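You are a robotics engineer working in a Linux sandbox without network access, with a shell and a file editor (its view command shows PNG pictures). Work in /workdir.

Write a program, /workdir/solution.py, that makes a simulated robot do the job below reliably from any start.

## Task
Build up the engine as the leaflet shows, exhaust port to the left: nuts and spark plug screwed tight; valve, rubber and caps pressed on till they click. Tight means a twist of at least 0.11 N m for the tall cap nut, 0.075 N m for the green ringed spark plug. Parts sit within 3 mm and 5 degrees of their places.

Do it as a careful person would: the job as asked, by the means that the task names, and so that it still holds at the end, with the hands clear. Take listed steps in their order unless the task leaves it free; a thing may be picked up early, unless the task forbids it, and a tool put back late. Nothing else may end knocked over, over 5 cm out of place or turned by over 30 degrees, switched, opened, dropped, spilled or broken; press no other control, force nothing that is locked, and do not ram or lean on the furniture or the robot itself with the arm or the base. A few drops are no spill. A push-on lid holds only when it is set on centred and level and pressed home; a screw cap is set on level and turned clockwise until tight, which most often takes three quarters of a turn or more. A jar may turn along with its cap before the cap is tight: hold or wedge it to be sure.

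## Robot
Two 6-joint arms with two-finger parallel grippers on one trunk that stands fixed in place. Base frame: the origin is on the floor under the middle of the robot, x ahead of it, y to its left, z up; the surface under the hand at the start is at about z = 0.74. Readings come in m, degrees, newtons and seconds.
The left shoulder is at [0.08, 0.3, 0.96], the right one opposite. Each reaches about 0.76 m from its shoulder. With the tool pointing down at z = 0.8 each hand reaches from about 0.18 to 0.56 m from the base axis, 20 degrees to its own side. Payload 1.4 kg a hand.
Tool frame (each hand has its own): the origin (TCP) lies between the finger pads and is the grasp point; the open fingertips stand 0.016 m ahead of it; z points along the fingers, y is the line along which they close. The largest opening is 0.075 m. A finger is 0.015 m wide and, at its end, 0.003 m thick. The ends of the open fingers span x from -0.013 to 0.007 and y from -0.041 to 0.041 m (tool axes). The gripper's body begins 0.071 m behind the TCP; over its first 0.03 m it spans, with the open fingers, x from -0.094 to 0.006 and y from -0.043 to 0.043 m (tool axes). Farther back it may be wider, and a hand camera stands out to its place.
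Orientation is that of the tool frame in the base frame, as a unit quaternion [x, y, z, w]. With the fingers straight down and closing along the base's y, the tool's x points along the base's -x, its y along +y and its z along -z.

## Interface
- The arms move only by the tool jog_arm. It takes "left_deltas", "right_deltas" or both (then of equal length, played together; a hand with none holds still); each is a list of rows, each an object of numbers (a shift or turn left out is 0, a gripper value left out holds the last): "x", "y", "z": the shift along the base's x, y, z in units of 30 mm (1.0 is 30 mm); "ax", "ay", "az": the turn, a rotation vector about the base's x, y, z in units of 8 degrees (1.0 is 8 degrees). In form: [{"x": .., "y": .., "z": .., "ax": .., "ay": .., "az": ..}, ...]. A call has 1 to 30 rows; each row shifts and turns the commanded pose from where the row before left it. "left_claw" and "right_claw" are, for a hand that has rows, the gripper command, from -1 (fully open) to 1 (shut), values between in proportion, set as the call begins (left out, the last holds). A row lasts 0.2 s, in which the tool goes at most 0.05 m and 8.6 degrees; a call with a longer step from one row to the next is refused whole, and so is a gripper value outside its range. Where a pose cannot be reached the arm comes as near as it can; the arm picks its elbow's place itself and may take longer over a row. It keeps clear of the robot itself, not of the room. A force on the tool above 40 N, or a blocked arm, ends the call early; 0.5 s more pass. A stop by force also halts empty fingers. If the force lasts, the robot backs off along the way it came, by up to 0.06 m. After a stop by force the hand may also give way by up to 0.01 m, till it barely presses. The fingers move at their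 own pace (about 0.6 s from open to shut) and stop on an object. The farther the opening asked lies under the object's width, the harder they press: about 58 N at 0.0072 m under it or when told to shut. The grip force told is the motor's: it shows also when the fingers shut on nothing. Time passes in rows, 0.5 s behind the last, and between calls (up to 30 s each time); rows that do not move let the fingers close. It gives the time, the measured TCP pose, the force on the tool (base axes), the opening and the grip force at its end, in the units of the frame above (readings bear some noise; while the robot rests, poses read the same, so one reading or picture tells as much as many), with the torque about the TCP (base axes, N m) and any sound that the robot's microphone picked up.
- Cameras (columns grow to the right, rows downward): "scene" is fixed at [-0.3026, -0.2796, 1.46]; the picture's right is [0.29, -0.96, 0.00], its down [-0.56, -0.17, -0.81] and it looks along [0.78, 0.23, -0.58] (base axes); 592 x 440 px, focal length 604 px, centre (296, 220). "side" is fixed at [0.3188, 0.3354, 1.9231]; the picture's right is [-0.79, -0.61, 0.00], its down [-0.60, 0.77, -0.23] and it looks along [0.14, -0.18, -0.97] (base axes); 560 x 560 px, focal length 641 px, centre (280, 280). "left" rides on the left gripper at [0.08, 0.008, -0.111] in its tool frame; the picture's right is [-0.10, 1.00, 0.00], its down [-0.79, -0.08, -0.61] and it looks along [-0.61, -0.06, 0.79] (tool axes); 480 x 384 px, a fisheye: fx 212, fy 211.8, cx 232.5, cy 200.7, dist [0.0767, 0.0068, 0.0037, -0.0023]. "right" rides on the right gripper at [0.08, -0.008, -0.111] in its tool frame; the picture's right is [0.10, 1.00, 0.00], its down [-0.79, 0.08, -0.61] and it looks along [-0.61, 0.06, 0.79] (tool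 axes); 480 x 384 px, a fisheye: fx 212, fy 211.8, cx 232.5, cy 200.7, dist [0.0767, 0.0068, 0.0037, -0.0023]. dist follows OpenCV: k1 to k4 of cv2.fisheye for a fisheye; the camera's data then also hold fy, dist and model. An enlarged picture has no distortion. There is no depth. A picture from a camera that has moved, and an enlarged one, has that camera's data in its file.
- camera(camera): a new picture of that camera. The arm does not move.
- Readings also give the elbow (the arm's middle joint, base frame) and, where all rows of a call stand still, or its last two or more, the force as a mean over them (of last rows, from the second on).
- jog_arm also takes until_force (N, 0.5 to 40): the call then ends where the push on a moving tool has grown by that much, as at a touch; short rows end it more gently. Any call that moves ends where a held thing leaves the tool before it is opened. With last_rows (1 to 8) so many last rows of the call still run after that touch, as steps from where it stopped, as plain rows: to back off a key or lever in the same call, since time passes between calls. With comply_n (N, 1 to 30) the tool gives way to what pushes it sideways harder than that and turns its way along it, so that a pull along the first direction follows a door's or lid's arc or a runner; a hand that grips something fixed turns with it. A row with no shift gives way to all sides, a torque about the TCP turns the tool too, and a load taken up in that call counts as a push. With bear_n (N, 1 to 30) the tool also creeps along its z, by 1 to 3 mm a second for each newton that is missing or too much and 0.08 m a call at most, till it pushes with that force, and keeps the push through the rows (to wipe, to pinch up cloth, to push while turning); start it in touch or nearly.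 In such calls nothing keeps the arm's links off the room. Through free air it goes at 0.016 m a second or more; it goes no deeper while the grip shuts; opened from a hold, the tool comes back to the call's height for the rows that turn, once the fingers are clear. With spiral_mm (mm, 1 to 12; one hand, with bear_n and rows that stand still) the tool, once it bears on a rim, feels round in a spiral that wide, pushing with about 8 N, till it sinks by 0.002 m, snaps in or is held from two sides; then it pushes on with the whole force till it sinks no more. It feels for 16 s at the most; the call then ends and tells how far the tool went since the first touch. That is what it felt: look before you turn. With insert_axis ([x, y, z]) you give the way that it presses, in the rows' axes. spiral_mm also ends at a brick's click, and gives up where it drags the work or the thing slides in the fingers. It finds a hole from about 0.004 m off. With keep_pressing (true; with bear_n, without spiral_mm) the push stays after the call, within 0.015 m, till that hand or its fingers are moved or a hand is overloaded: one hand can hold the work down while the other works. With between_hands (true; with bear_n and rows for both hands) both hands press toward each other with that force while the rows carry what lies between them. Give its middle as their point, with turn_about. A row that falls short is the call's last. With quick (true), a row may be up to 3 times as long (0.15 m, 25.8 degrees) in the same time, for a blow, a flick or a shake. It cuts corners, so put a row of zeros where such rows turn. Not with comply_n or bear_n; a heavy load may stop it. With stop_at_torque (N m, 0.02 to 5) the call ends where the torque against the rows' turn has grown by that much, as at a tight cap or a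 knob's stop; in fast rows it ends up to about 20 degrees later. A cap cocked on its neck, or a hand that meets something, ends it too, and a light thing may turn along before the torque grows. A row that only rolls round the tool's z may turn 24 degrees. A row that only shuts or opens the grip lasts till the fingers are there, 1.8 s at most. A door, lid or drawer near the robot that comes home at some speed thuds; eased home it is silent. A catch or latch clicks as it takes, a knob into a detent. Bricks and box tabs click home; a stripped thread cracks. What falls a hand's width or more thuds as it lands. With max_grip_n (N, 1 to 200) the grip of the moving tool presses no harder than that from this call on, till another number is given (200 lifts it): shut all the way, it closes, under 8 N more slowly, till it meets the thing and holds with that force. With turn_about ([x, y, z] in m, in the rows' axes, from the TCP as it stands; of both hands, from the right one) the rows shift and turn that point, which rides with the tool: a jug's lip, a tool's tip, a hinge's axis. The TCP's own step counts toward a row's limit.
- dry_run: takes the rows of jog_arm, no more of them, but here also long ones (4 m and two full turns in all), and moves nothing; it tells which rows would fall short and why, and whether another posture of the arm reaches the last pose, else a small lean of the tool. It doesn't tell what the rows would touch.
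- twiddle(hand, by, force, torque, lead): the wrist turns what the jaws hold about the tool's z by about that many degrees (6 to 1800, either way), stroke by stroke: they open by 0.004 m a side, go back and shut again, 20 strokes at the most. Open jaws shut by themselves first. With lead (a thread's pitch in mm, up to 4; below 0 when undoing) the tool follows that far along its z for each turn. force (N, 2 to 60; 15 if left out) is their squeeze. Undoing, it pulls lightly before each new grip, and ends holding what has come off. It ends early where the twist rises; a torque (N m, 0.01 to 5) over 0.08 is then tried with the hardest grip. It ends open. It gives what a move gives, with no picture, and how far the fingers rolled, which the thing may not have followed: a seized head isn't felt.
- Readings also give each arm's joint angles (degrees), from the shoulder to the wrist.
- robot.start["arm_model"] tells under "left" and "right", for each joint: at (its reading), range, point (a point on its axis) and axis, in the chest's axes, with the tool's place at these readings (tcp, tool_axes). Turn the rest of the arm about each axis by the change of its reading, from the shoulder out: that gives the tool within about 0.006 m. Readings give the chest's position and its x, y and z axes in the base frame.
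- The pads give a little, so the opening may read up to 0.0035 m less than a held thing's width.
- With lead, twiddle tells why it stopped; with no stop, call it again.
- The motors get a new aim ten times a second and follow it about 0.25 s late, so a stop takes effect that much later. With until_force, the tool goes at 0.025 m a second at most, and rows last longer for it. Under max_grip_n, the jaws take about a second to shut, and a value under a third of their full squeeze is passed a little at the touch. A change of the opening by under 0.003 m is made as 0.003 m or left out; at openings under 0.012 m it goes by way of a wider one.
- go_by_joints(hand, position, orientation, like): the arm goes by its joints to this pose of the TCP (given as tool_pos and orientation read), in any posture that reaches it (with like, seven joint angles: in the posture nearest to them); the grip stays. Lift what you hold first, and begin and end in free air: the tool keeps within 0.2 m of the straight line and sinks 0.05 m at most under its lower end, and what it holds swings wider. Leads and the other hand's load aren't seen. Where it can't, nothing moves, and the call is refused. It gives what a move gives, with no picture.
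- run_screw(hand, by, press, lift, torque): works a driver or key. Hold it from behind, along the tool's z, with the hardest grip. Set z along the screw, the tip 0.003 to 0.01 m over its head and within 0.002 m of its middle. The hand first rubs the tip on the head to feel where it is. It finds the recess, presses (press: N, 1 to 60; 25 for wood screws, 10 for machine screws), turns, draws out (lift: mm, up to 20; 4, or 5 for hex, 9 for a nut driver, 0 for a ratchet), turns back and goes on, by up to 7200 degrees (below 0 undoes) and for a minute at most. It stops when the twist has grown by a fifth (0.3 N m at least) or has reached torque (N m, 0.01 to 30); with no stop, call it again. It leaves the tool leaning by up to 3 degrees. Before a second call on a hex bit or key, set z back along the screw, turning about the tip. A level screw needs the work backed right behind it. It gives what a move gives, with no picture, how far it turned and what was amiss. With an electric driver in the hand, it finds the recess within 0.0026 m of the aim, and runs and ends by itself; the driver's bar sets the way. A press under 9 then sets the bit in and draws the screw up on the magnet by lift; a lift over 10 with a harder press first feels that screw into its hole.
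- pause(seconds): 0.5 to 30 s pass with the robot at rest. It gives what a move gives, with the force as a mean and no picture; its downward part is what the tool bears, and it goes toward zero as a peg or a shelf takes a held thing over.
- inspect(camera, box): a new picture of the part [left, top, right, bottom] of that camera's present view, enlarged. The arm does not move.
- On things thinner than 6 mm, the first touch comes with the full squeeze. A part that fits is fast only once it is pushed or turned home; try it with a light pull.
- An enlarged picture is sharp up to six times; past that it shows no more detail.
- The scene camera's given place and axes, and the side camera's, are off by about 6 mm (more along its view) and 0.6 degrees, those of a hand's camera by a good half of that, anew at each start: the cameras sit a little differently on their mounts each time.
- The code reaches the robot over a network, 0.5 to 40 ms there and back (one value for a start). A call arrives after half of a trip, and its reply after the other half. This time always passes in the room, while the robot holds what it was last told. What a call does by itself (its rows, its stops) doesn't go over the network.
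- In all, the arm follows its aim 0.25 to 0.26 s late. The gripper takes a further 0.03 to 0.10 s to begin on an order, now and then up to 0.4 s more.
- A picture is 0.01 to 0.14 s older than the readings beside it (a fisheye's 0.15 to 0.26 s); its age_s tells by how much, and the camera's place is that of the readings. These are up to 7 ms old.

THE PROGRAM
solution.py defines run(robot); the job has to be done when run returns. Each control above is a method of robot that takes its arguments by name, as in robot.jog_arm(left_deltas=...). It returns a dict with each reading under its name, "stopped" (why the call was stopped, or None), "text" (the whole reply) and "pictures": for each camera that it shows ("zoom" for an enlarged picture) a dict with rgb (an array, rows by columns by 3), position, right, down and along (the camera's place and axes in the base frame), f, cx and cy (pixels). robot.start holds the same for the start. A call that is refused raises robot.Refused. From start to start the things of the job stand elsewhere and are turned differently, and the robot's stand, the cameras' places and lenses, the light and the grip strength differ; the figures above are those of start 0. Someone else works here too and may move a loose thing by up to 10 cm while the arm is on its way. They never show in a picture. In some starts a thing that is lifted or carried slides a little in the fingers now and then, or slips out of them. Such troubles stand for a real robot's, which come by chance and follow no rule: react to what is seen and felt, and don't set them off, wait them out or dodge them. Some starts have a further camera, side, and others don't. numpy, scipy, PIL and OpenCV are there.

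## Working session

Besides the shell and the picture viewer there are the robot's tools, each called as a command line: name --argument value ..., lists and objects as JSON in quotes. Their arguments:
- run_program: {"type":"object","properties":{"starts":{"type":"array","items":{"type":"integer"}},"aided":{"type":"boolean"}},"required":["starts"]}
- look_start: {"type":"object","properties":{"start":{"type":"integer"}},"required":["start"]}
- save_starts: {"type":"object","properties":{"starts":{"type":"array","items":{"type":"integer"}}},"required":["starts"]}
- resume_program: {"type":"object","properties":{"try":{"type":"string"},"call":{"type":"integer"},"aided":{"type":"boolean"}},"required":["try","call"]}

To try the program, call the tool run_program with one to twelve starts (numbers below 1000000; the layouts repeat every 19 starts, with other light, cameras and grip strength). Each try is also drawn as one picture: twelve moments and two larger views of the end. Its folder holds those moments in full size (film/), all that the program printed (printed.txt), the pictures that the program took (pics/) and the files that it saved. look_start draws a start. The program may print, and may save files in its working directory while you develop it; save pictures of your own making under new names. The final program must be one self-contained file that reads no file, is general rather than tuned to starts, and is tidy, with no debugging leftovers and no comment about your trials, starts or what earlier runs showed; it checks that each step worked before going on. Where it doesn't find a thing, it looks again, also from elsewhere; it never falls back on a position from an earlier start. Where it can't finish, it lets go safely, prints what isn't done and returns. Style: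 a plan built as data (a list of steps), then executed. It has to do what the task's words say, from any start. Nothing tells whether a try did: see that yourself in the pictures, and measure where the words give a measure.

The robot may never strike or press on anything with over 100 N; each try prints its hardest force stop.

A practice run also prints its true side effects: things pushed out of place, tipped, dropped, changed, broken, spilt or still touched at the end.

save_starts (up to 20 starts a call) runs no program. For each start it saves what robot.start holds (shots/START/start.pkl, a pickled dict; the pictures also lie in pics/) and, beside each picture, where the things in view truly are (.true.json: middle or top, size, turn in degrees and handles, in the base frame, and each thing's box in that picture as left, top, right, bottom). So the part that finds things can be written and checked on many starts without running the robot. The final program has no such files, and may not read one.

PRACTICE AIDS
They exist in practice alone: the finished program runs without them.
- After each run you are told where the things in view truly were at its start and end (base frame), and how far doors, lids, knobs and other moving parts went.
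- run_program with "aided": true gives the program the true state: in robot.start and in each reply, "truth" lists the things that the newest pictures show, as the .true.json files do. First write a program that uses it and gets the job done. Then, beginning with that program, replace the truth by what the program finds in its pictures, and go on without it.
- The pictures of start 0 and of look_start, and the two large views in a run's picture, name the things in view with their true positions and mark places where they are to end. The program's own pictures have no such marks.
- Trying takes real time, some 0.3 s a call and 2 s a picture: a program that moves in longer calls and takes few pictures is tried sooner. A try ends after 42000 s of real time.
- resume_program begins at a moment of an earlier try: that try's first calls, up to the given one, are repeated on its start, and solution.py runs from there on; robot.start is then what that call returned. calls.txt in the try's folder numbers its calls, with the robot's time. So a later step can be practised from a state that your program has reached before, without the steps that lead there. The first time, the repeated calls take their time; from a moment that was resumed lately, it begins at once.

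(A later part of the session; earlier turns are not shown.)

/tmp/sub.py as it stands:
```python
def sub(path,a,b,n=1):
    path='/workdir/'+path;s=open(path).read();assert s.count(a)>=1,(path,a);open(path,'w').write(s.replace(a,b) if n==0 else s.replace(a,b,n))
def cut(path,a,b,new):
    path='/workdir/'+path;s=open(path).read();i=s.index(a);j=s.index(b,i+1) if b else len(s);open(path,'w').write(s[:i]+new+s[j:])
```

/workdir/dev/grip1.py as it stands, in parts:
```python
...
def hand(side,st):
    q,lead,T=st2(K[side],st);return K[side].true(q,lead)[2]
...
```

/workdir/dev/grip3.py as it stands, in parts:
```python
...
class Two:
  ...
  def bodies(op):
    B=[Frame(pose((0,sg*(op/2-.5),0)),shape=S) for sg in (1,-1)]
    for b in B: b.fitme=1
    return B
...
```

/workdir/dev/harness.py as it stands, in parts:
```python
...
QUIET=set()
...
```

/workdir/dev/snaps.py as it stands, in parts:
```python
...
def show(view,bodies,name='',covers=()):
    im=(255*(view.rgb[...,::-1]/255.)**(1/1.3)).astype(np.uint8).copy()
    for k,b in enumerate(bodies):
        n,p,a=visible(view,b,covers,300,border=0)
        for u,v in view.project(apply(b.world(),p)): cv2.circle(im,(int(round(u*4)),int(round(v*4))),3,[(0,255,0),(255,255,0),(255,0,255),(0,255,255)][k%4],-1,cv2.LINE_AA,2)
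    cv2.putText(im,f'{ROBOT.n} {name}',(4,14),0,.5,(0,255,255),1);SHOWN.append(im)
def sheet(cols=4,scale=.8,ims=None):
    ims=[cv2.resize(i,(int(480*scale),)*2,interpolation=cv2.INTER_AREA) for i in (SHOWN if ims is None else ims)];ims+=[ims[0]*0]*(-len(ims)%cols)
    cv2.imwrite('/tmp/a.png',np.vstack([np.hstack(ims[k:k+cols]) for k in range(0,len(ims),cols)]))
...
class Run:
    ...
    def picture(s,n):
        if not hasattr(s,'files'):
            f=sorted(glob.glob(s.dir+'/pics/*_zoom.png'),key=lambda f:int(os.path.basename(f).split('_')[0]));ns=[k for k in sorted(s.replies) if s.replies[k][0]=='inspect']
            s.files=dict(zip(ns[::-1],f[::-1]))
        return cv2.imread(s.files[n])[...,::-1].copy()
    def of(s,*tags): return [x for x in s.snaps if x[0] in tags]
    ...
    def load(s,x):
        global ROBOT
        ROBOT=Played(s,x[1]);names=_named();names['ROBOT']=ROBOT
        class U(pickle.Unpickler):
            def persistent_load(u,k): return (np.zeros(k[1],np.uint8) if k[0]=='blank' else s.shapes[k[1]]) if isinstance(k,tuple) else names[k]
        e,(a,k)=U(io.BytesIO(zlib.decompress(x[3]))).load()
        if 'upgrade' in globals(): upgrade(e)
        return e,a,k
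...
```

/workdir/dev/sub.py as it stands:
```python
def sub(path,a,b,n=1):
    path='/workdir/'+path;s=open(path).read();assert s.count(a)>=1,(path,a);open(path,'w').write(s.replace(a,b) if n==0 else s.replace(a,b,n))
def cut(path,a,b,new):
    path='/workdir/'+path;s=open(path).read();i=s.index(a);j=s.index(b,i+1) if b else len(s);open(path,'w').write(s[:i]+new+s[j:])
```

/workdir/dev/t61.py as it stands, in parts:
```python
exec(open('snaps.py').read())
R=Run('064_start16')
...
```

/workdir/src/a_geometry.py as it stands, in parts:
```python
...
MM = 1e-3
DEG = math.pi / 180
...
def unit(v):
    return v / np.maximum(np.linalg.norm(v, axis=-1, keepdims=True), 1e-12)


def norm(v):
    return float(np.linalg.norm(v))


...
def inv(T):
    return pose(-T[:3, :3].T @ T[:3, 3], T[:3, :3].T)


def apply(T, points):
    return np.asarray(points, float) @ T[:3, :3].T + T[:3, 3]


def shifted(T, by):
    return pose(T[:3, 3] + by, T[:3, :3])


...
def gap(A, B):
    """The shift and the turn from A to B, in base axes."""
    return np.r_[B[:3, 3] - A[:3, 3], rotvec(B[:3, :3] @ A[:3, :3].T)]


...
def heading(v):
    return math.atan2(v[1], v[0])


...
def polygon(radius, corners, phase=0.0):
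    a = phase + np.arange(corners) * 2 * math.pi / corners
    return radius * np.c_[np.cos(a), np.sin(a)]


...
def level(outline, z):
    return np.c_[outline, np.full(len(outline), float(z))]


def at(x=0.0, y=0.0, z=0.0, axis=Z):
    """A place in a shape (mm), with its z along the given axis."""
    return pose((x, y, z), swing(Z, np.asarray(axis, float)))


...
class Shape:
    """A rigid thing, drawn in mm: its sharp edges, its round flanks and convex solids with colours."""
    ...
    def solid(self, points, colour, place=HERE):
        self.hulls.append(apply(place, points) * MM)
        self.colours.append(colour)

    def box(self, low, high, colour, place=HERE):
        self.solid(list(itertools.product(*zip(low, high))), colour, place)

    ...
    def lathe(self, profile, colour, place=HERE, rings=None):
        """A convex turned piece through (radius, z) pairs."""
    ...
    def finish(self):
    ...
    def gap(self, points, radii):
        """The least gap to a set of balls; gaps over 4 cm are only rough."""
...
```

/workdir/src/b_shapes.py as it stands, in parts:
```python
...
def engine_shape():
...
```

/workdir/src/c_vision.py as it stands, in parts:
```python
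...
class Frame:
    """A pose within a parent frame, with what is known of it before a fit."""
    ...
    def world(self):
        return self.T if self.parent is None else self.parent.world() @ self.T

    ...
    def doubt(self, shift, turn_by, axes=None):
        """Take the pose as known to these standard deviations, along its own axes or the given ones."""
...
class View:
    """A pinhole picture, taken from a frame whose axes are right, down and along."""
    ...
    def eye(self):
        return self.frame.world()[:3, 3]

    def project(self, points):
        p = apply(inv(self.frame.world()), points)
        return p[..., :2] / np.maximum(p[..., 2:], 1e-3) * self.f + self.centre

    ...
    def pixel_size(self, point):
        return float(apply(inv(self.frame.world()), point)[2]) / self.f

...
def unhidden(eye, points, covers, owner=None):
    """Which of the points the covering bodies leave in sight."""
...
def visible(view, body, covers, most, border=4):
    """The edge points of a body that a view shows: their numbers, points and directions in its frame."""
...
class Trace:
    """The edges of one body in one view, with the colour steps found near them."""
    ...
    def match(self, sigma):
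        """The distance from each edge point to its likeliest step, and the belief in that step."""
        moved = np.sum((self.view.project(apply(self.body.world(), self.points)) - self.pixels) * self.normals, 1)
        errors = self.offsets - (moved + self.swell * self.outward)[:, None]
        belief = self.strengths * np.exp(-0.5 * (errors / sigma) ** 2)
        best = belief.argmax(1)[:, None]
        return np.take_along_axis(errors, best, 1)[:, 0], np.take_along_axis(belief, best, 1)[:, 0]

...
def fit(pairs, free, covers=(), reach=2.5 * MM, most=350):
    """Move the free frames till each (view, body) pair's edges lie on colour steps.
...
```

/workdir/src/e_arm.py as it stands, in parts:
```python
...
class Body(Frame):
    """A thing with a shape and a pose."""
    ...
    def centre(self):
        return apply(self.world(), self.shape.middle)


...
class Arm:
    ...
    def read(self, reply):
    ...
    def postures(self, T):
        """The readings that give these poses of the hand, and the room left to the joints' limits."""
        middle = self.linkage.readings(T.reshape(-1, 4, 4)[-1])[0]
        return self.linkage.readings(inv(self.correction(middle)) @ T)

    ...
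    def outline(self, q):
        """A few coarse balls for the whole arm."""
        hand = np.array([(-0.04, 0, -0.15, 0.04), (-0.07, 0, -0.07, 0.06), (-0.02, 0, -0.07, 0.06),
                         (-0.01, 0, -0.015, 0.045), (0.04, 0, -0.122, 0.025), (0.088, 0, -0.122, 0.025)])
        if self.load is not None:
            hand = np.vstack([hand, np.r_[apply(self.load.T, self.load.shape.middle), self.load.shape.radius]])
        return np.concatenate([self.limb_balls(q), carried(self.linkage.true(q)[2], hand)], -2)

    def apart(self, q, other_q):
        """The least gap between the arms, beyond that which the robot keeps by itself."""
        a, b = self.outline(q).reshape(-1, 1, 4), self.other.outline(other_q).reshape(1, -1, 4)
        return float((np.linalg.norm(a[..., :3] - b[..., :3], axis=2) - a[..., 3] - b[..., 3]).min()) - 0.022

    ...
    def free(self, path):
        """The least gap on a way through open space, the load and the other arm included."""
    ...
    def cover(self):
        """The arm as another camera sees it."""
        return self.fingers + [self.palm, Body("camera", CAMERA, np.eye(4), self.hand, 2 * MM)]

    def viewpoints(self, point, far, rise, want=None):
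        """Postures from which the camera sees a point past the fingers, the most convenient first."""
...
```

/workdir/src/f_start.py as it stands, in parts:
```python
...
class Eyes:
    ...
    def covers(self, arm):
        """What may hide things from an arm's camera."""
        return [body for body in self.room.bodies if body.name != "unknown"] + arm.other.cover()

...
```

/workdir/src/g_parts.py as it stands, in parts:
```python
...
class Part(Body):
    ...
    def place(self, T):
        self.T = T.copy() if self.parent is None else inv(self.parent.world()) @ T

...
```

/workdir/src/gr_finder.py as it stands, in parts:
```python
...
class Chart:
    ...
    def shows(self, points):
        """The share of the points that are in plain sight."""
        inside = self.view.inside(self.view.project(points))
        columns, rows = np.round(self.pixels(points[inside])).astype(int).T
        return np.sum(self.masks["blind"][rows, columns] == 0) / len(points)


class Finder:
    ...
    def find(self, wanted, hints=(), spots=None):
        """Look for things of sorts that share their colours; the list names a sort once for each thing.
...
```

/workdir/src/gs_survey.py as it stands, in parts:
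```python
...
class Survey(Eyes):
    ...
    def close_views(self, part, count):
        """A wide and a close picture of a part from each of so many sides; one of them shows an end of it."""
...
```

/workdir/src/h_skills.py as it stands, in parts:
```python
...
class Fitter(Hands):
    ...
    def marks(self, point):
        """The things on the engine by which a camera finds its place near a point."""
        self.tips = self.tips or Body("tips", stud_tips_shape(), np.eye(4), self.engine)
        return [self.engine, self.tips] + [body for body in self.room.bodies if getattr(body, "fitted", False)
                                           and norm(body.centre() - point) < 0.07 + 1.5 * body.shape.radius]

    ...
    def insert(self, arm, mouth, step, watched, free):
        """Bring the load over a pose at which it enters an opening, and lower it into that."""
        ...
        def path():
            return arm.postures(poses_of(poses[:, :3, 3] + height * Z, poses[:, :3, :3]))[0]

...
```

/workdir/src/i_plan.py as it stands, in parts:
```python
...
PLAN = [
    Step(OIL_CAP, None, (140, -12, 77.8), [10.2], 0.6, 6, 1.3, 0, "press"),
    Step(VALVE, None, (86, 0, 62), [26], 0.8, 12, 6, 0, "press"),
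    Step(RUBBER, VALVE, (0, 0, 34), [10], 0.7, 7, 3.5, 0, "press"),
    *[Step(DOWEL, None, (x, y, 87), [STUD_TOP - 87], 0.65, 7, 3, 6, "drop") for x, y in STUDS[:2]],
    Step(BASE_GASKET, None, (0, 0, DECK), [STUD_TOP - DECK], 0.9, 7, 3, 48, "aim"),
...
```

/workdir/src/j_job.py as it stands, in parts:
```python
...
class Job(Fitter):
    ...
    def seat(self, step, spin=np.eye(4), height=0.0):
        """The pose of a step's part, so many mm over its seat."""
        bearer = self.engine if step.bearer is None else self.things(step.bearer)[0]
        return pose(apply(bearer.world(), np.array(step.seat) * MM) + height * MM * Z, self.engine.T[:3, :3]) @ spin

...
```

```bash
cd /workdir/dev; cat > /tmp/t2.py <<'E'
exec(open('snaps.py').read())
R=Run('065_start8')
import builtins
for x in R.of('look_at')[:2]:
    e,a,k=R.load(x);part=a[0]
    print('part at',apply(inv(e.engine.T),part.centre())*1000)
    views=list(itertools.islice(e.close_views(part,5),4))
    for v in views: 
        show(v,[part,e.engine],'',e.room.bodies);print(apply(inv(e.engine.T),v.eye())*1000)
    e.room.bodies.remove(part)
    finder=e.finder(views)
    ring = part.centre() + level(np.vstack([polygon(0.75 * part.shape.radius, 8), [0, 0]]), 0)
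    print([c.shows(ring) for c in finder.charts],part.shape.radius)
    print(finder.find([part.kind], [(part.kind, part.T)], [part.centre()]))
sheet(4,.8)
E
python3 /tmp/t2.py; sed -n '/^def engine_shape/,/^def /p' ../src/b_shapes.py
```

```text
part at [114.51  54.27  17.7 ]
[276.67  -1.13 172.07]
[276.67  -1.13 172.07]
[124.95  -8.18 239.1 ]
[124.95  -8.18 239.1 ]
[np.float64(0.7777777777777778), np.float64(0.8888888888888888), np.float64(0.6666666666666666), np.float64(0.6666666666666666)] 0.016462381358722075
132   cand oil cap [115.91  56.65  17.71] 0.07 True 0.30 0.54 181.00 0.63 3.15
132   cand oil cap [115.72  63.74  17.65] 0.59 True 0.34 0.18 200.00 0.28 -1.81
132   cand oil cap [114.58  62.34  17.62] 179.70 True 0.40 0.19 200.00 0.30 -1.46
132   cand oil cap [116.18  65.2   18.44] 90.34 True 0.48 0.20 200.00 0.32 -1.11
132   cand oil cap [113.27  65.35  18.69] 90.12 True 0.37 0.17 200.00 0.28 -1.82
132   cand oil cap [115.9   60.68  15.62] 68.83 False 0.51 0.25 200.00 0.35 -0.64
132   cand oil cap [116.72  64.88  17.31] 60.87 False 0.35 0.16 200.00 0.23 -2.34
[]
part at [114.22  57.02  17.67]
[254.62   6.09 191.85]
[254.62   6.09 191.85]
[ 75.96   5.04 239.68]
[ 75.96   5.04 239.68]
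[np.float64(1.0), np.float64(1.0), np.float64(1.0), np.float64(1.0)] 0.016462381358722075
163   cand oil cap [115.29  56.93  17.69] 0.60 True 0.60 0.46 196.00 0.61 2.94
163   cand oil cap [115.45  56.86  17.76] 0.49 True 0.60 0.47 196.00 0.62 3.11
163   cand oil cap [116.66  60.18  17.69] 179.91 True 0.60 0.23 200.00 0.38 -0.25
163   cand oil cap [116.52  63.29  18.67] 89.82 True 0.62 0.22 200.00 0.38 -0.33
163   cand oil cap [117.32  60.81  18.63] 90.17 True 0.55 0.23 200.00 0.37 -0.48
163   cand oil cap [117.82  61.84  18.83] 51.37 False 0.56 0.22 200.00 0.33 -0.88
163   cand oil cap [113.31  59.06  19.73] 55.73 False 0.56 0.26 196.00 0.37 -0.28
[]
def engine_shape():
    s = Shape(2.5)
    s.plank(269.5, 149.3, 0, 5.6, "red", at(55.1))
    for x, y in itertools.product((-69, 179.2), (-64, 64)):
        s.prism(polygon(5.5, 6), 5.6, 10.1, "grey", at(x, y), loops=(1,), uprights=False)
    s.slab(86.2, 86.2, 12, 84, DECK, "grey", loops=(1,))
    s.box((-39, -39, 10), (39, 39, 84), "grey")
    s.ring(26.6, DECK)
    for x, y in STUDS:
        s.lathe([(3.2, DECK), (3.2, 167.7)], "black", at(x, y), rings=(1,))
        s.lathe([(3.35, 167.7), (3.35, STUD_TOP)], "grey", at(x, y), rings=(1,))
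    for x, y in STUDS[:2]:
        s.ring(5.65, DECK, at(x, y))
    s.lathe([(21.1, 96), (21.1, 130.5), (19.6, 132.2)], "grey", rings=(1, 2))
    for z in (128, 126.4, 124.4, 122.7):
        s.ring(21.1, z)
    s.slab(48, 52.1, 6, 72, 86.2, "grey", at(86), loops=())
    s.loop(rounded(48, 52.1, 6), 88, at(86))
    s.loop(rounded(28.4, 36.5, 0), 88, at(86))
    s.loop(rounded(26.8, 34.8, 0), 87, at(86))
    s.lathe([(13.45, 78), (13.45, 86.2)], "grey", at(140, -12), rings=())
    s.ring(13.45, 88, at(140, -12))
    s.ring(8.15, 87.7, at(140, -12))
    s.lathe([(34.3, -32.3), (34.3, 32.3)], "grey", at(124.1, 0, 45.7, Y))
    s.lathe([(34.9, 43.4), (34.9, 51.9), (29, 58)], "black", at(0, 0, 42.9, -Y))
    s.solid(np.vstack([level(polygon(22, 12), z) for z in (32, 50)]), "black", at(124.1, 0, 45.7, -Y))
    s.box((0, -31, 10), (130, 31, 72), "grey")
    s.box((-40, -39, 10), (100, -31, 62), "grey")
    s.solid(np.vstack([level(polygon(33, 12), z) for z in (32, 41)]), "grey", at(124.1, 0, 45.7, -Y))
    for x in (-49, 167):
        s.box((x - 14, -34, 6), (x + 14, 24, 36), "grey")
    return s.finish()


def stud_tips_shape():
```

View /tmp/a.png

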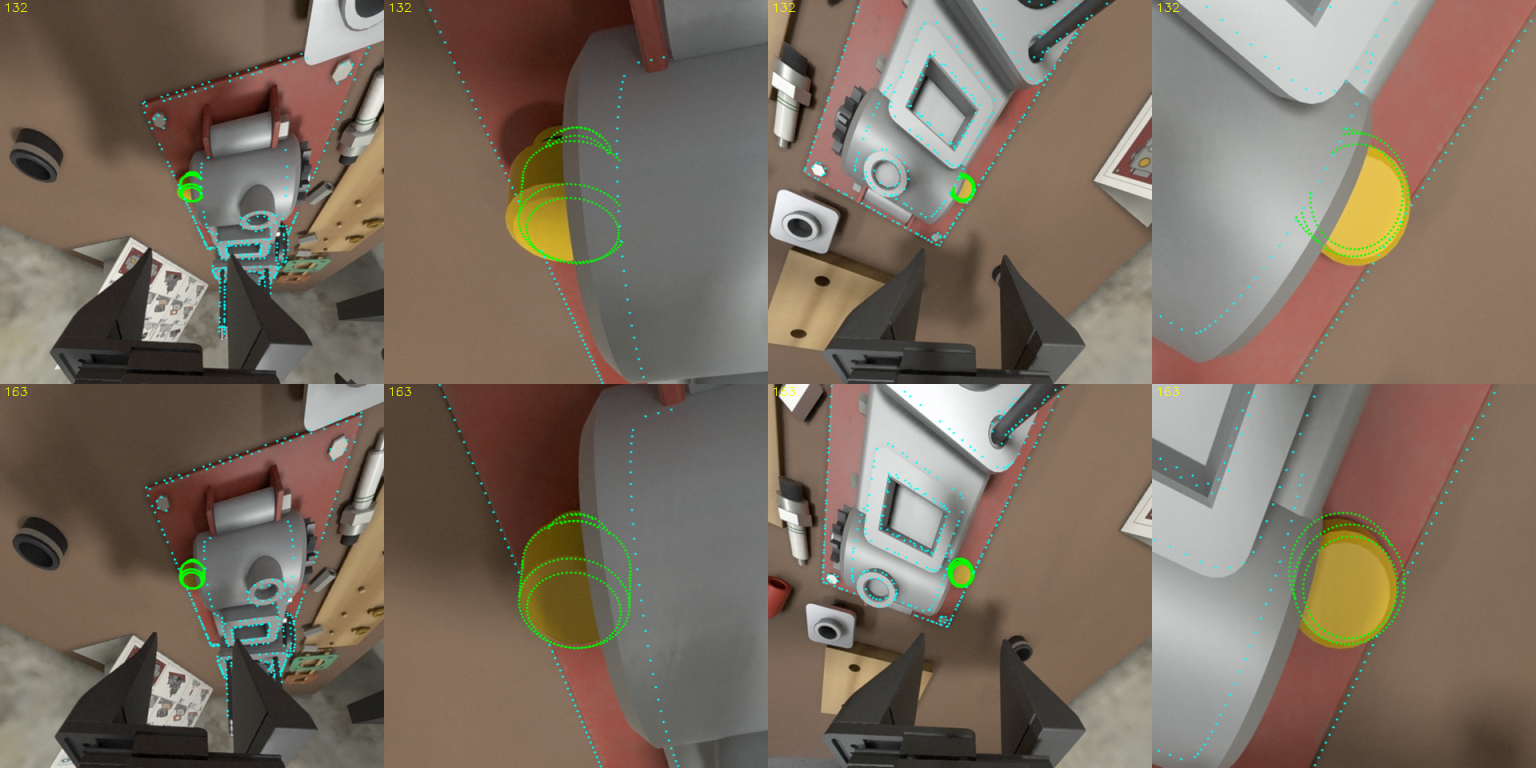

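```bash
cd /workdir/dev; sed -n '/^class Shape/,$p' ../src/a_geometry.py | head -150; cat > /tmp/t3.py <<'E'
exec(open('snaps.py').read())
QUIET.update(['orient'])
out=[]
for run in ('065_start0','065_start1','065_start3','065_start16','065_start9','064_start4'):
    R=Run(run)
    for x in [x for x in R.of('orient') if x[2]<3][:40]:
        e,a,k=R.load(x);arm,point=a
        view = arm.picture((point + e.place(30, 0, 70)) / 2, 0.11)
        arm.hand.doubt(0.003, 0.01)
        m=fit([(view, body) for body in e.marks(point)], [arm.hand], e.covers(arm), reach=6 * MM)
        C=inv(e.engine.T)@view.frame.world()
        if m[0][0]>.75 and all(norm(C[:3,3]-o[0][:3,3])>.05 for o in out): out.append((C,view.rgb,view.f,view.centre,run,x[1]))
pickle.dump(out,open('/workdir/dev/engviews.pkl','wb'))
for o in out: print(o[4],o[5],(o[0][:3,3]*1000).round())
E
python3 /tmp/t3.py
```

```text
class Shape:
    """A rigid thing, drawn in mm: its sharp edges, its round flanks and convex solids with colours."""

    def __init__(self, spacing):
        self.spacing = spacing
        self.edge_list, self.flank_list, self.hulls, self.colours = [], [], [], []
        self.bore, self.floors = 0.0, []

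    def count(self, length, least=1):
        return max(least, round(length / self.spacing))

    def line(self, a, b, place=HERE):
        a, b = apply(place, [a, b])
        n = self.count(norm(b - a))
        share = (np.arange(n)[:, None] + 0.5) / n
        self.edge_list.append(np.c_[(a + share * (b - a)) * MM, np.tile(unit(b - a), (n, 1))])

    def loop(self, outline, z, place=HERE):
        points = level(outline, z)
        for a, b in zip(points, np.roll(points, -1, 0)):
            self.line(a, b, place)

    def ring(self, radius, z, place=HERE):
        circle = polygon(1.0, self.count(2 * math.pi * radius, 12), 0.1)
        along = level(circle @ [[0, 1], [-1, 0]], 0) @ place[:3, :3].T
        self.edge_list.append(np.c_[apply(place, level(circle * radius, z)) * MM, along])

    def flank(self, low, high, place=HERE):
        """The outline of a cone between two (radius, z) pairs; it depends on the viewpoint."""
        n = self.count(abs(high[1] - low[1]))
        share = (np.arange(n) + 0.5) / n
        radius, z = (low[k] + share * (high[k] - low[k]) for k in (0, 1))
        slope = (high[0] - low[0]) / (high[1] - low[1])
        self.flank_list.append(np.c_[apply(place, np.outer(z, Z)) * MM, np.tile(place[:3, 2], (n, 1)),
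                                     radius * MM, np.full(n, slope)])

    def solid(self, points, colour, place=HERE):
        self.hulls.append(apply(place, points) * MM)
        self.colours.append(colour)

    def box(self, low, high, colour, place=HERE):
        self.solid(list(itertools.product(*zip(low, high))), colour, place)

    def plank(self, width, depth, low, high, colour, place=HERE):
        """A block on which other things may rest."""
        self.prism(rounded(width, depth, 0), low, high, colour, place)
        self.floors.append(np.array([*place[:2, 3], width / 2, depth / 2, high]) * MM)

    def lathe(self, profile, colour, place=HERE, rings=None):
        """A convex turned piece through (radius, z) pairs."""
        for k, (radius, z) in enumerate(profile):
            if rings is None or k in rings:
                self.ring(radius, z, place)
        for low, high in zip(profile, profile[1:]):
            if abs(high[1] - low[1]) > 2.2:
                self.flank(low, high, place)
        self.solid(np.vstack([level(polygon(r, 16), z) for r, z in profile]), colour, place)

    def prism(self, outline, low, high, colour, place=HERE, loops=(0, 1), uprights=True):
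        for k in loops:
            self.loop(outline, (low, high)[k], place)
        if uprights:
            for x, y in outline:
                self.line((x, y, low), (x, y, high), place)
        self.solid(np.vstack([level(outline, low), level(outline, high)]), colour, place)

    def slab(self, width, depth, radius, low, high, colour, place=HERE, loops=(0, 1)):
        """A block with round upright corners."""
        self.prism(rounded(width, depth, radius), low, high, colour, place, loops, uprights=False)
        if high - low > 4:
            for x, y in rounded(width - 2 * radius, depth - 2 * radius, 0):
                self.flank((radius, low), (radius, high), place @ at(x, y))

    def finish(self):
        self.edges = np.vstack(self.edge_list + [np.zeros((0, 6))])
        self.flanks = np.vstack(self.flank_list + [np.zeros((0, 8))])
        faces = []
        for points in self.hulls:
            planes = ConvexHull(points).equations
            faces.append(planes[np.unique(planes.round(4) + 0.0, axis=0, return_index=True)[1]])
        self.planes = np.vstack(faces).astype(np.float32)
        self.first = np.cumsum([0] + [len(f) for f in faces[:-1]])
        self.corners = np.vstack(self.hulls)
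        self.low, self.high = self.corners.min(0), self.corners.max(0)
        self.middle = (self.low + self.high) / 2
        skin = np.vstack([self.corners, self.edges[:, :3]])
        skin = skin[np.unique(np.round(skin / self.spacing / (3 * MM)), axis=0, return_index=True)[1]]
        self.skin = np.c_[skin, np.zeros(len(skin))]
        self.radius = float(np.linalg.norm(self.corners - self.middle, axis=1).max())
        return self

    def outline(self, eye):
        """Points and directions of all edges that may show from the eye, and which of them exist."""
        centre, axis = self.flanks[:, :3], self.flanks[:, 3:6]
        radius, slope = self.flanks[:, 6:7], self.flanks[:, 7:8]
        up = np.sum((eye - centre) * axis, 1, keepdims=True)
        out = eye - centre - up * axis
        far = np.linalg.norm(out, axis=1, keepdims=True) + 1e-9
        cosine = (radius + slope * up) / far
        exists = np.abs(cosine[:, 0]) < 0.97
        sine = np.sqrt(1 - np.minimum(cosine ** 2, 1))
        radial = [cosine * out / far + sign * sine * np.cross(axis, out / far) for sign in (1, -1)]
        points = np.vstack([self.edges[:, :3]] + [centre + radius * r for r in radial])
        along = np.vstack([self.edges[:, 3:]] + [unit(axis + slope * r) for r in radial])
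        return points, along, np.r_[np.ones(len(self.edges), bool), exists, exists]

    def entry(self, eye, points, grow):
        """For each ray from the eye to a point and each solid: the share of the way at which it enters."""
        start = self.planes[:, :3] @ eye.astype(np.float32) + self.planes[:, 3] - np.float32(grow)
        rate = self.planes[:, :3] @ (points - eye).T.astype(np.float32)
        rate[np.abs(rate) < 1e-9] = 1e-9
        share = -start[:, None] / rate
        enter = np.maximum.reduceat(np.where(rate < 0, share, np.float32(0)), self.first)
        leave = np.minimum.reduceat(np.where(rate > 0, share, np.float32(1e9)), self.first)
        return np.where(enter < leave, enter, np.inf)

    def hides(self, eye, points, grow):
        way = points - eye
        share = np.clip(way @ (self.middle - eye) / np.sum(way * way, 1), 0, 1)
        near = np.linalg.norm(eye + share[:, None] * way - self.middle, axis=1) < self.radius + 2 * max(grow, 0)
        hidden = np.zeros(len(points), bool)
        if near.any():
            hidden[near] = self.entry(eye, points[near], grow).min(0) < 1
        return hidden

    def distance(self, points):
        """About how far each point is outside the shape; below zero inside it."""
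        heights = self.planes[:, :3] @ points.T.astype(np.float32) + self.planes[:, 3:]
        outside = np.maximum.reduceat(heights, self.first).min(0)
        return np.maximum(outside, self.bore * MM - np.hypot(*points[:, :2].T)) if self.bore else outside

    def gap(self, points, radii):
        """The least gap to a set of balls; gaps over 4 cm are only rough."""
        far = np.linalg.norm(points - np.clip(points, self.low, self.high), axis=1) - radii
        near = far < 0.04
        if near.any():
            far[near] = np.maximum(self.distance(points[near]) - radii[near], np.where(far[near] > 0, far[near], -1))
        return float(far.min())


065_start0 123 [  98. -280.  218.]
065_start0 124 [225. -25. 247.]
065_start0 179 [ -57. -222.  132.]
065_start0 192 [201. -59. 216.]
065_start0 278 [223.   7. 202.]
065_start0 351 [  71. -239.  201.]
065_start1 145 [-110. -157.  178.]
065_start1 170 [178. -78. 256.]
065_start1 245 [ -92. -205.  219.]
065_start1 274 [ 67. -87. 266.]
065_start1 321 [-182.   52.  234.]
065_start1 432 [-186.  -21.  238.]
065_start3 124 [  26. -276.  180.]
065_start3 173 [ -70. -237.  181.]
065_start3 260 [  71. -261.  133.]
065_start16 157 [-117. -110.  216.]
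065_start16 224 [307.   4. 172.]
065_start16 227 [ 354. -196.  233.]
065_start16 247 [338. -50. 340.]
065_start9 176 [ 176. -107.  215.]
065_start9 307 [-166.   13.  273.]
```

```bash
cd /workdir/dev; cat > eng.py <<'E'
exec(open('snaps.py').read())
V=pickle.load(open('engviews.pkl','rb'))
eng=Body('e',engine_shape(),np.eye(4))
def mk(o): return View(dict(rgb=o[1],f=o[2],cx=o[3][0]+.5,cy=o[3][1]+.5),Frame(o[0]))
def crop(v,point,r,size=560,bodies=None):
    c=v.project(point*MM);h=r*MM/v.pixel_size(point*MM);s=size/2/h
    im=cv2.warpAffine((255*(v.rgb[...,::-1]/255.)**(1/1.2)).astype(np.uint8),np.array([[s,0,size/2-s*c[0]],[0,s,size/2-s*c[1]]]),(size,size),flags=cv2.INTER_CUBIC)
    for b in bodies or [eng]:
        n,p,a=visible(v,b,[eng],3000,border=0)
        for u,w in (v.project(apply(b.world(),p))-c)*s+size/2: cv2.circle(im,(int(round(u*4)),int(round(w*4))),5,(0,255,0),-1,cv2.LINE_AA,2)
    return im
if __name__=='__main__':
    ims=[crop(mk(V[k]),np.array([125,0,55.]),70) for k in eval(sys.argv[1])]
    sheet(3,560/480,ims)
E
python3 eng.py "[1,4,0,16,17,18]"
```

```text
(no output)
```

View /tmp/a.png

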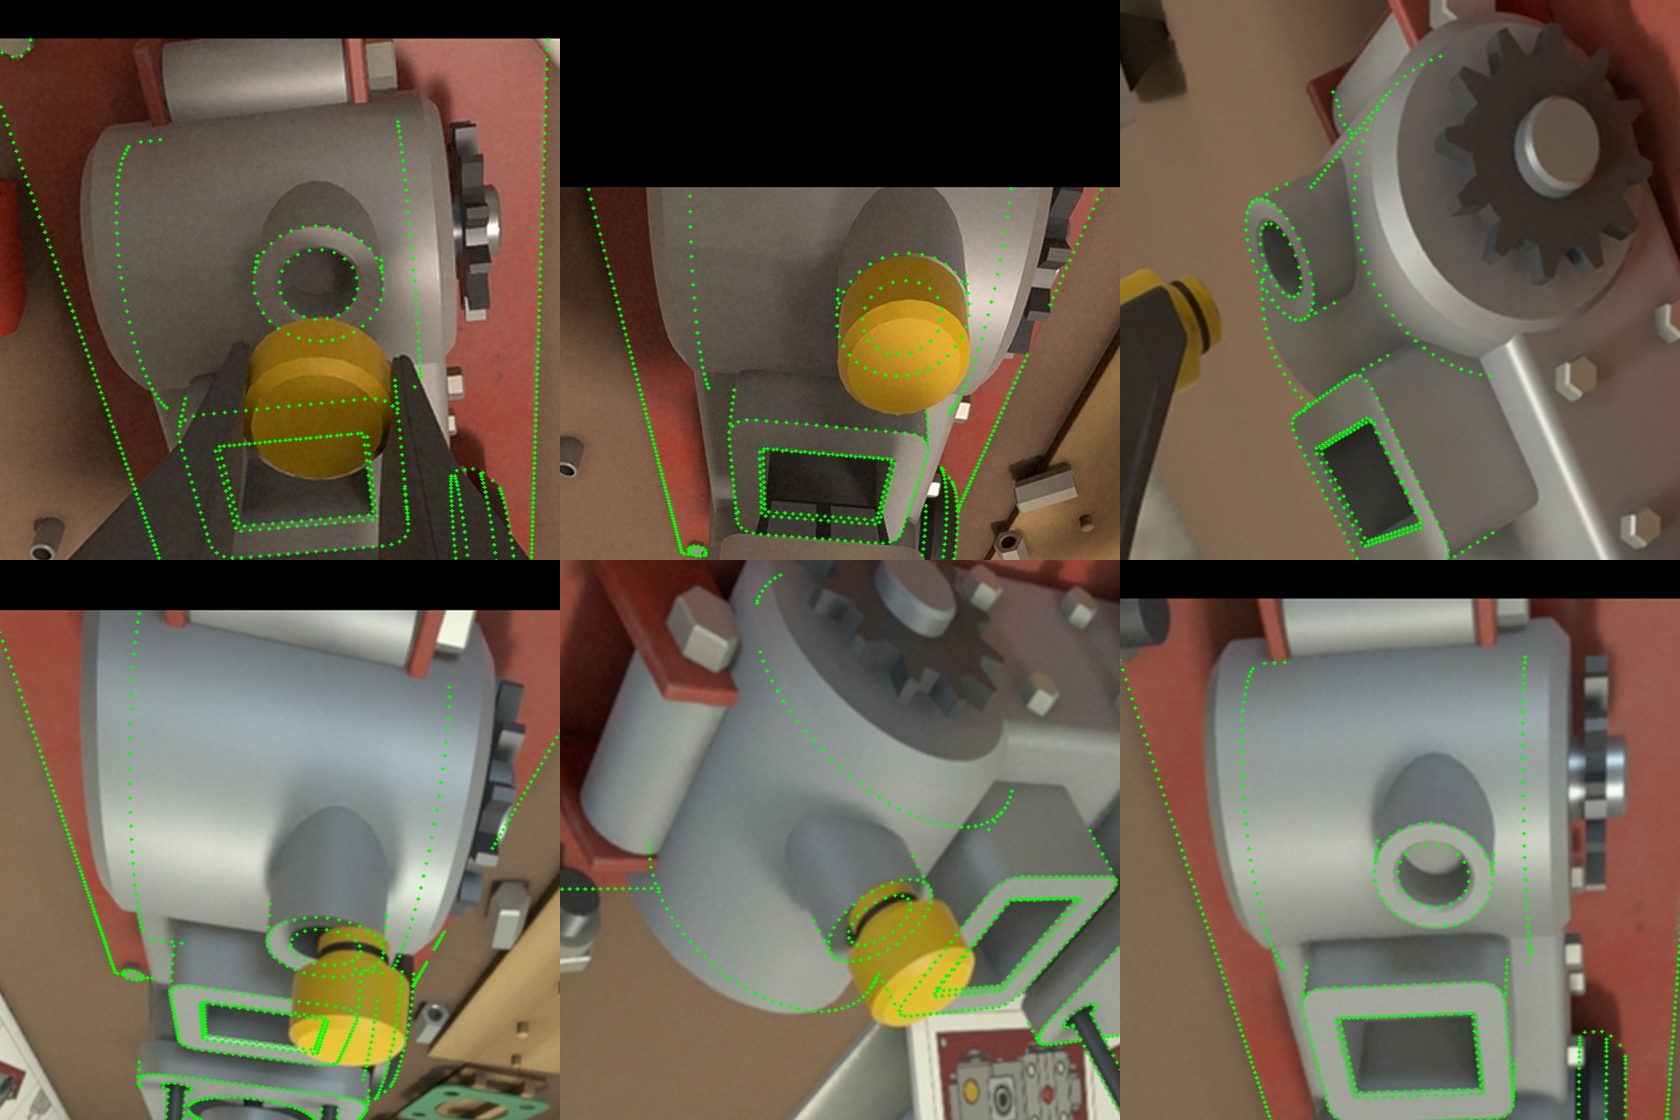

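```bash
cd /workdir/dev; cat > /tmp/t4.py <<'E'
__name__='x'
exec(open('eng.py').read())
views=[mk(o) for o in V]
def score(shape,covers,sig=1.0):
    b=Body('p',shape,np.eye(4));tot=0;n=0
    for v in views:
        t=Trace(v,b,covers,0,400)
        if len(t.points): tot+=np.minimum(t.match(sig)[1]/.5,1).sum()-.3*len(t.points);n+=len(t.points)
    return tot,n
def gear(p):
    s=Shape(2.5);s.lathe([(p[2],-p[4]),(p[0],-p[1]),(p[0],p[3]),(p[2],p[5])],'grey',at(p[6],0,p[7],Y));return s.finish()
def opt(f,p,covers,steps=(2,1,.5,.25)):
    p=np.array(p,float)
    for st in steps:
        sig=max(1,st*1.2);best=score(f(p),covers,sig)[0]
        for it in range(4):
            ch=0
            for k in range(len(p)):
                for d in (st,-st):
                    q=p.copy();q[k]+=d;s=score(f(q),covers,sig)[0]
                    if s>best: best,p,ch=s,q,1
            if not ch: break
        print(st,p,score(f(p),covers))
    return p
View.soft=property(functools.lru_cache(maxsize=30)(lambda s:cv2.GaussianBlur(s.rgb.astype(np.float32),(0,0),.7)))
opt(gear,[34.3,38,30,38,42,42,124.1,45.7],[eng])
def hub(p):
    s=Shape(1.5);s.lathe([(p[0],48),(p[0],p[1])],'grey',at(p[2],0,p[3],-Y),rings=(1,));return s.finish()
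opt(hub,[8,55,124.1,45.7],[])
E
time python3 /tmp/t4.py
```

```text
2 [ 34.3  42.   34.   38.   42.   38.  128.1  43.7] (np.float64(289.32630176380394), 3263)
1 [ 33.3  41.   33.   38.   41.   38.  128.1  43.7] (np.float64(510.20960173838733), 2964)
0.5 [ 33.3  41.   33.5  38.   41.   38.  128.1  43.7] (np.float64(510.90117877918163), 3022)
0.25 [ 33.3   41.25  33.25  38.    41.25  38.   128.1   43.7 ] (np.float64(525.4281342235785), 3044)
2 [  8.   55.  128.1  39.7] (np.float64(178.69345012009578), 694)
1 [  9.   55.  128.1  39.7] (np.float64(329.9698393820328), 753)
0.5 [  9.   55.5 128.1  40.2] (np.float64(364.0527994873804), 754)
0.25 [  9.   55.5 128.1  40.2] (np.float64(364.0527994873804), 754)
real	0m8.922s
user	0m8.914s
sys	0m0.063s
```

```bash
cd /workdir/dev; cat > /tmp/t5.py <<'E'
exec(open('/tmp/t4.py').read().split('opt(gear')[0])
def ring(p):
    s=Shape(2.5);s.lathe([(p[0],p[1]),(p[0],0)] if p[1]<0 else [(p[0],0),(p[0],p[1])],'grey',at(p[2],0,p[3],Y),rings=(0 if p[1]<0 else 1,));s.flank_list=[];return s.finish()
cov=Shape(2.5);cov.box((-40,-39,10),(100,39,72),'grey');cov.box((62,-26,10),(110,26,88),'grey');cov=Body('c',cov.finish(),np.eye(4))
for sgn in (1,-1):
  for c in ((128,40),(128,42),(128,44)):
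    res=[(score(ring([r,sgn*y,*c]),[cov],1.3)[0],r,y) for r in range(27,41) for y in range(35,46)]
    print(sgn,c,[(round(a),r,y) for a,r,y in sorted(res)[::-1][:6]])
E
time python3 /tmp/t5.py
```

```text
1 (128, 40) [(176, 36, 38), (165, 34, 41), (158, 32, 42), (155, 35, 39), (146, 35, 38), (145, 33, 41)]
1 (128, 42) [(203, 34, 38), (188, 35, 38), (185, 32, 41), (181, 34, 39), (175, 33, 39), (174, 33, 40)]
1 (128, 44) [(187, 33, 38), (170, 32, 39), (166, 31, 41), (149, 29, 42), (145, 30, 41), (145, 30, 42)]
-1 (128, 40) [(451, 31, 42), (410, 32, 42), (350, 32, 43), (313, 30, 42), (313, 33, 43), (312, 36, 38)]
-1 (128, 42) [(541, 30, 42), (417, 30, 43), (384, 31, 43), (376, 34, 38), (358, 31, 42), (346, 29, 42)]
-1 (128, 44) [(359, 29, 42), (353, 28, 42), (319, 29, 43), (286, 32, 38), (284, 33, 38), (281, 33, 39)]
real	0m14.407s
user	0m14.509s
sys	0m0.067s
```

```bash
cd /workdir/dev; cat > /tmp/t5.py <<'E'
exec(open('/tmp/t4.py').read().split('opt(gear')[0])
cov=Shape(2.5);cov.box((-40,-39,10),(100,39,72),'grey');cov.box((62,-26,10),(110,26,88),'grey');cov=Body('c',cov.finish(),np.eye(4))
def gear(p):
    s=Shape(2.5);s.lathe([(p[2],-p[3]),(p[0],-p[1]),(p[0],p[1]),(p[2],p[3])],'grey',at(p[4],0,p[5],Y));return s.finish()
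for p in ([34,38,30,42,128,42],[36,38,32,42,128,40],[35,38,31,42,127,41]): opt(gear,p,[cov],(.5,.25,.12))
E
time python3 /tmp/t5.py
```

```text
0.5 [ 34.  38.  30.  42. 128.  42.] (np.float64(1329.756504666339), 3211)
0.25 [ 34.    38.25  30.25  42.25 128.    42.  ] (np.float64(1396.4572806166618), 3263)
0.12 [ 34.12  38.25  30.13  42.25 127.88  42.  ] (np.float64(1405.985153002384), 3265)
0.5 [ 35.5  38.   31.5  42.  128.   40. ] (np.float64(1044.8706534220769), 3269)
0.25 [ 35.    38.25  30.75  42.25 127.75  41.  ] (np.float64(1180.6367334885572), 3281)
0.12 [ 34.52  38.13  30.39  42.25 127.75  41.36] (np.float64(1291.278651139816), 3252)
0.5 [ 34.5  38.   30.   42.  128.   41.5] (np.float64(1298.1427050784735), 3222)
0.25 [ 34.    38.25  30.25  42.25 128.    42.  ] (np.float64(1396.4572806166618), 3263)
0.12 [ 34.12  38.25  30.13  42.25 127.88  42.  ] (np.float64(1405.985153002384), 3265)
real	0m8.085s
user	0m8.241s
sys	0m0.040s
```

```bash
cd /workdir/dev; cp -r ../src ../bak/src_ctx8; cat > /tmp/e1.py <<'E'
import sys;sys.path.insert(0,'/workdir/dev')
from sub import *
sub('src/b_shapes.py','''    s.lathe([(34.3, -32.3), (34.3, 32.3)], "grey", at(124.1, 0, 45.7, Y))
''','''    s.lathe([(30.1, -42.2), (34.1, -38.2), (34.1, 38.2), (30.1, 42.2)], "grey", at(128, 0, 42, Y))
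''')
sub('src/b_shapes.py','''    s.solid(np.vstack([level(polygon(22, 12), z) for z in (32, 50)]), "black", at(124.1, 0, 45.7, -Y))
    s.box((0, -31, 10), (130, 31, 72), "grey")
    s.box((-40, -39, 10), (100, -31, 62), "grey")
    s.solid(np.vstack([level(polygon(33, 12), z) for z in (32, 41)]), "grey", at(124.1, 0, 45.7, -Y))
''','''    s.solid(np.vstack([level(polygon(r, 12), z) for r, z in ((26, 42), (26, 51), (9, 56))]), "black", at(128, 0, 42, -Y))
    s.box((0, -26, 10), (110, 26, 72), "grey")
    s.box((-40, -40, 10), (128, 40, 62), "grey")
''')
E
python3 /tmp/e1.py; cat >> eng.py <<'E'
E
cat > /tmp/t6.py <<'E'
__name__='x'
exec(open('eng.py').read())
def sil(v,point,r,size=560):
    im=crop(v,point,r,size)
    c=v.project(point*MM);h=r*MM/v.pixel_size(point*MM);s=size/2/h
    for hull in eng.shape.hulls:
        px=((v.project(hull)-c)*s+size/2).astype(np.int32)
        cv2.polylines(im,[cv2.convexHull(px)],True,(255,0,255),1)
    return im
sheet(3,560/480,[sil(mk(V[k]),np.array([90,0,45.]),105) for k in [1,0,13,17,18,15]])
E
python3 /tmp/t6.py
```

```text
(no output)
```

View /tmp/a.png

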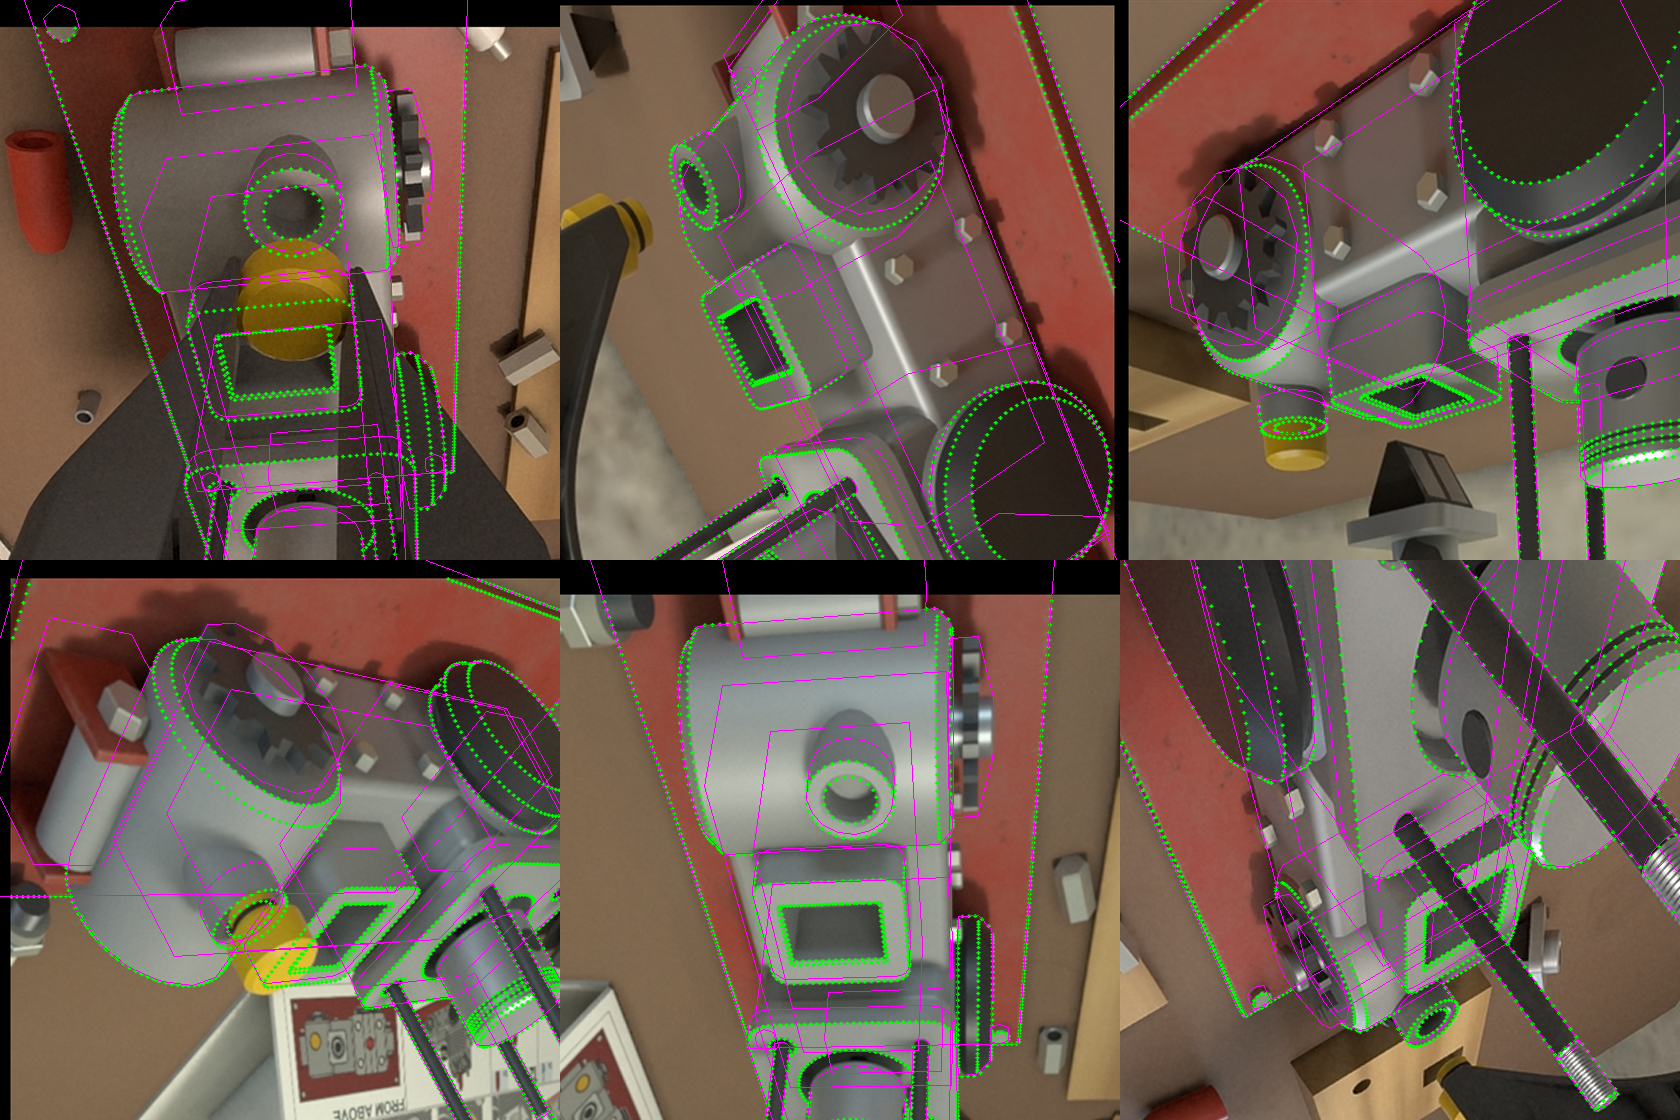

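```bash
cd /workdir/dev; cat > /tmp/t7.py <<'E'
exec(open('snaps.py').read())
R=Run('065_start9')
for n in (790,831,886,950):
    x=R.at(n,'orient');e,a,k=R.load(x);arm=[m for m in e.arms if m.load is not None][0];step=PLAN[e.done];part=arm.load
    spin=min(part.kind.spins,key=lambda s:norm(gap(e.seat(step,s),part.world())[3:]))
    mouth=e.seat(step,spin,step.gates[0]);gate=step.gates[0]
    way = [e.seat(step, spin, height) @ inv(part.T) for height in np.linspace(step.low, gate + 40, 4)]
    path=arm.postures(np.array(way))[0];point=mouth[:3,3]
    hand = Frame(shifted(mouth, 3 * MM * Z) @ inv(part.T))
    bodies = [Body(body.name, body.shape, body.T, hand) for body in arm.cover()]
    bodies += [body for body in e.room.bodies if body is not part]
    ahead = heading(point - apply(hand.T, arm.mount[:3, 3]))
    held = Body(part.name, part.shape, part.T, hand)
    o=arm.other;Q,E=o.viewpoints(point,(0.19,0.3),(10,42),lambda eyes:4*np.cos(np.arctan2((point-eyes)[:,1],(point-eyes)[:,0])-ahead)**2)
    print(n,x[1],'views',len(Q),'ahead',ahead/DEG,'finger y',hand.T[:3,1],'tool z',hand.T[:3,2])
    rows=[]
    for i,(q,eye) in enumerate(zip(Q,E)):
        points = apply(held.world(), part.shape.outline(apply(inv(held.world()), eye))[0]);points = points[unhidden(eye, points, [held], held)]
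        rim = point + level(polygon(4 * MM, 6), 1.5 * MM)
        rows.append((i,o.apart(q,path),unhidden(eye,points,bodies).mean(),unhidden(eye,rim,bodies).mean(),heading(point-eye)/DEG,np.arcsin(unit(eye-point)[2])/DEG,o.free(q[None]) if i%1==0 else 0))
    rows=np.array(rows);ok=(rows[:,1]>.008)&(rows[:,6]>.025)
    print(' clear',ok.sum(),'see',(ok&(rows[:,2]>.35)).sum(),'rim',(ok&(rows[:,2]>.35)&(rows[:,3]>.8)).sum())
    r=rows[ok];print(r[np.argsort(-r[:,2]-r[:,3])][:4]*[1,1000,1,1,1,1,1000])
    print(' headings',sorted(set((r[:,4]/15).round()*15)))
E
python3 /tmp/t7.py 2>&1 | sed 's/np.float64//g'
```

```text
790 788 views 498 ahead 81.69328762185425 finger y [-0.98  0.21 -0.01] tool z [ 0.13  0.58 -0.81]
 clear 108 see 104 rim 41
[[ 488.     19.07    0.84    1.   -102.31   10.     29.16]
 [ 496.     37.23    0.84    1.   -102.31   18.     41.97]
 [ 495.     51.8     0.84    1.   -102.31   10.     59.67]
 [ 469.     19.26    0.84    1.   -102.31   10.     25.74]]
 headings [(-105.0), (-90.0), (-75.0), (-60.0), (-45.0), (-30.0), (-15.0), (0.0)]
831 829 views 642 ahead 78.55753302458723 finger y [-0.96  0.27 -0.  ] tool z [ 0.14  0.48 -0.87]
 clear 81 see 55 rim 21
[[586.    24.56   0.65   1.   -86.91  18.    35.09]
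 [587.    13.96   0.65   1.   -86.91  10.    26.37]
 [597.    29.     0.65   1.   -86.91  18.    31.55]
 [599.    43.     0.65   1.   -86.91  10.    49.07]]
 headings [(-90.0), (-75.0), (-60.0), (-45.0), (-30.0), (-15.0), (0.0)]
886 884 views 578 ahead 85.01881146319104 finger y [-0.98  0.18 -0.  ] tool z [ 0.04  0.2  -0.98]
 clear 39 see 16 rim 8
[[563.    34.69   0.72   1.   -91.18  10.    34.68]
 [548.    22.14   0.72   1.   -91.18  18.    27.08]
 [506.    20.11   0.59   1.   -76.18  10.    29.84]
 [473.    22.13   0.59   1.   -76.18  10.    25.62]]
 headings [(-90.0), (-75.0), (-60.0), (-45.0), (-30.0), (-15.0), (-0.0)]
950 949 views 578 ahead 93.805589095525 finger y [-1.    0.   -0.01] tool z [ 0.01  0.67 -0.74]
 clear 123 see 123 rim 114
[[533.    27.52   0.88   1.   -91.18  26.    34.48]
 [494.    16.74   0.88   1.   -91.18  18.    25.28]
 [560.    47.22   0.88   1.   -91.18  18.    32.18]
 [574.    34.4    0.88   1.   -91.18  18.    34.77]]
 headings [(-105.0), (-90.0), (-75.0), (-60.0), (-45.0), (-30.0), (-15.0), (-0.0)]
```

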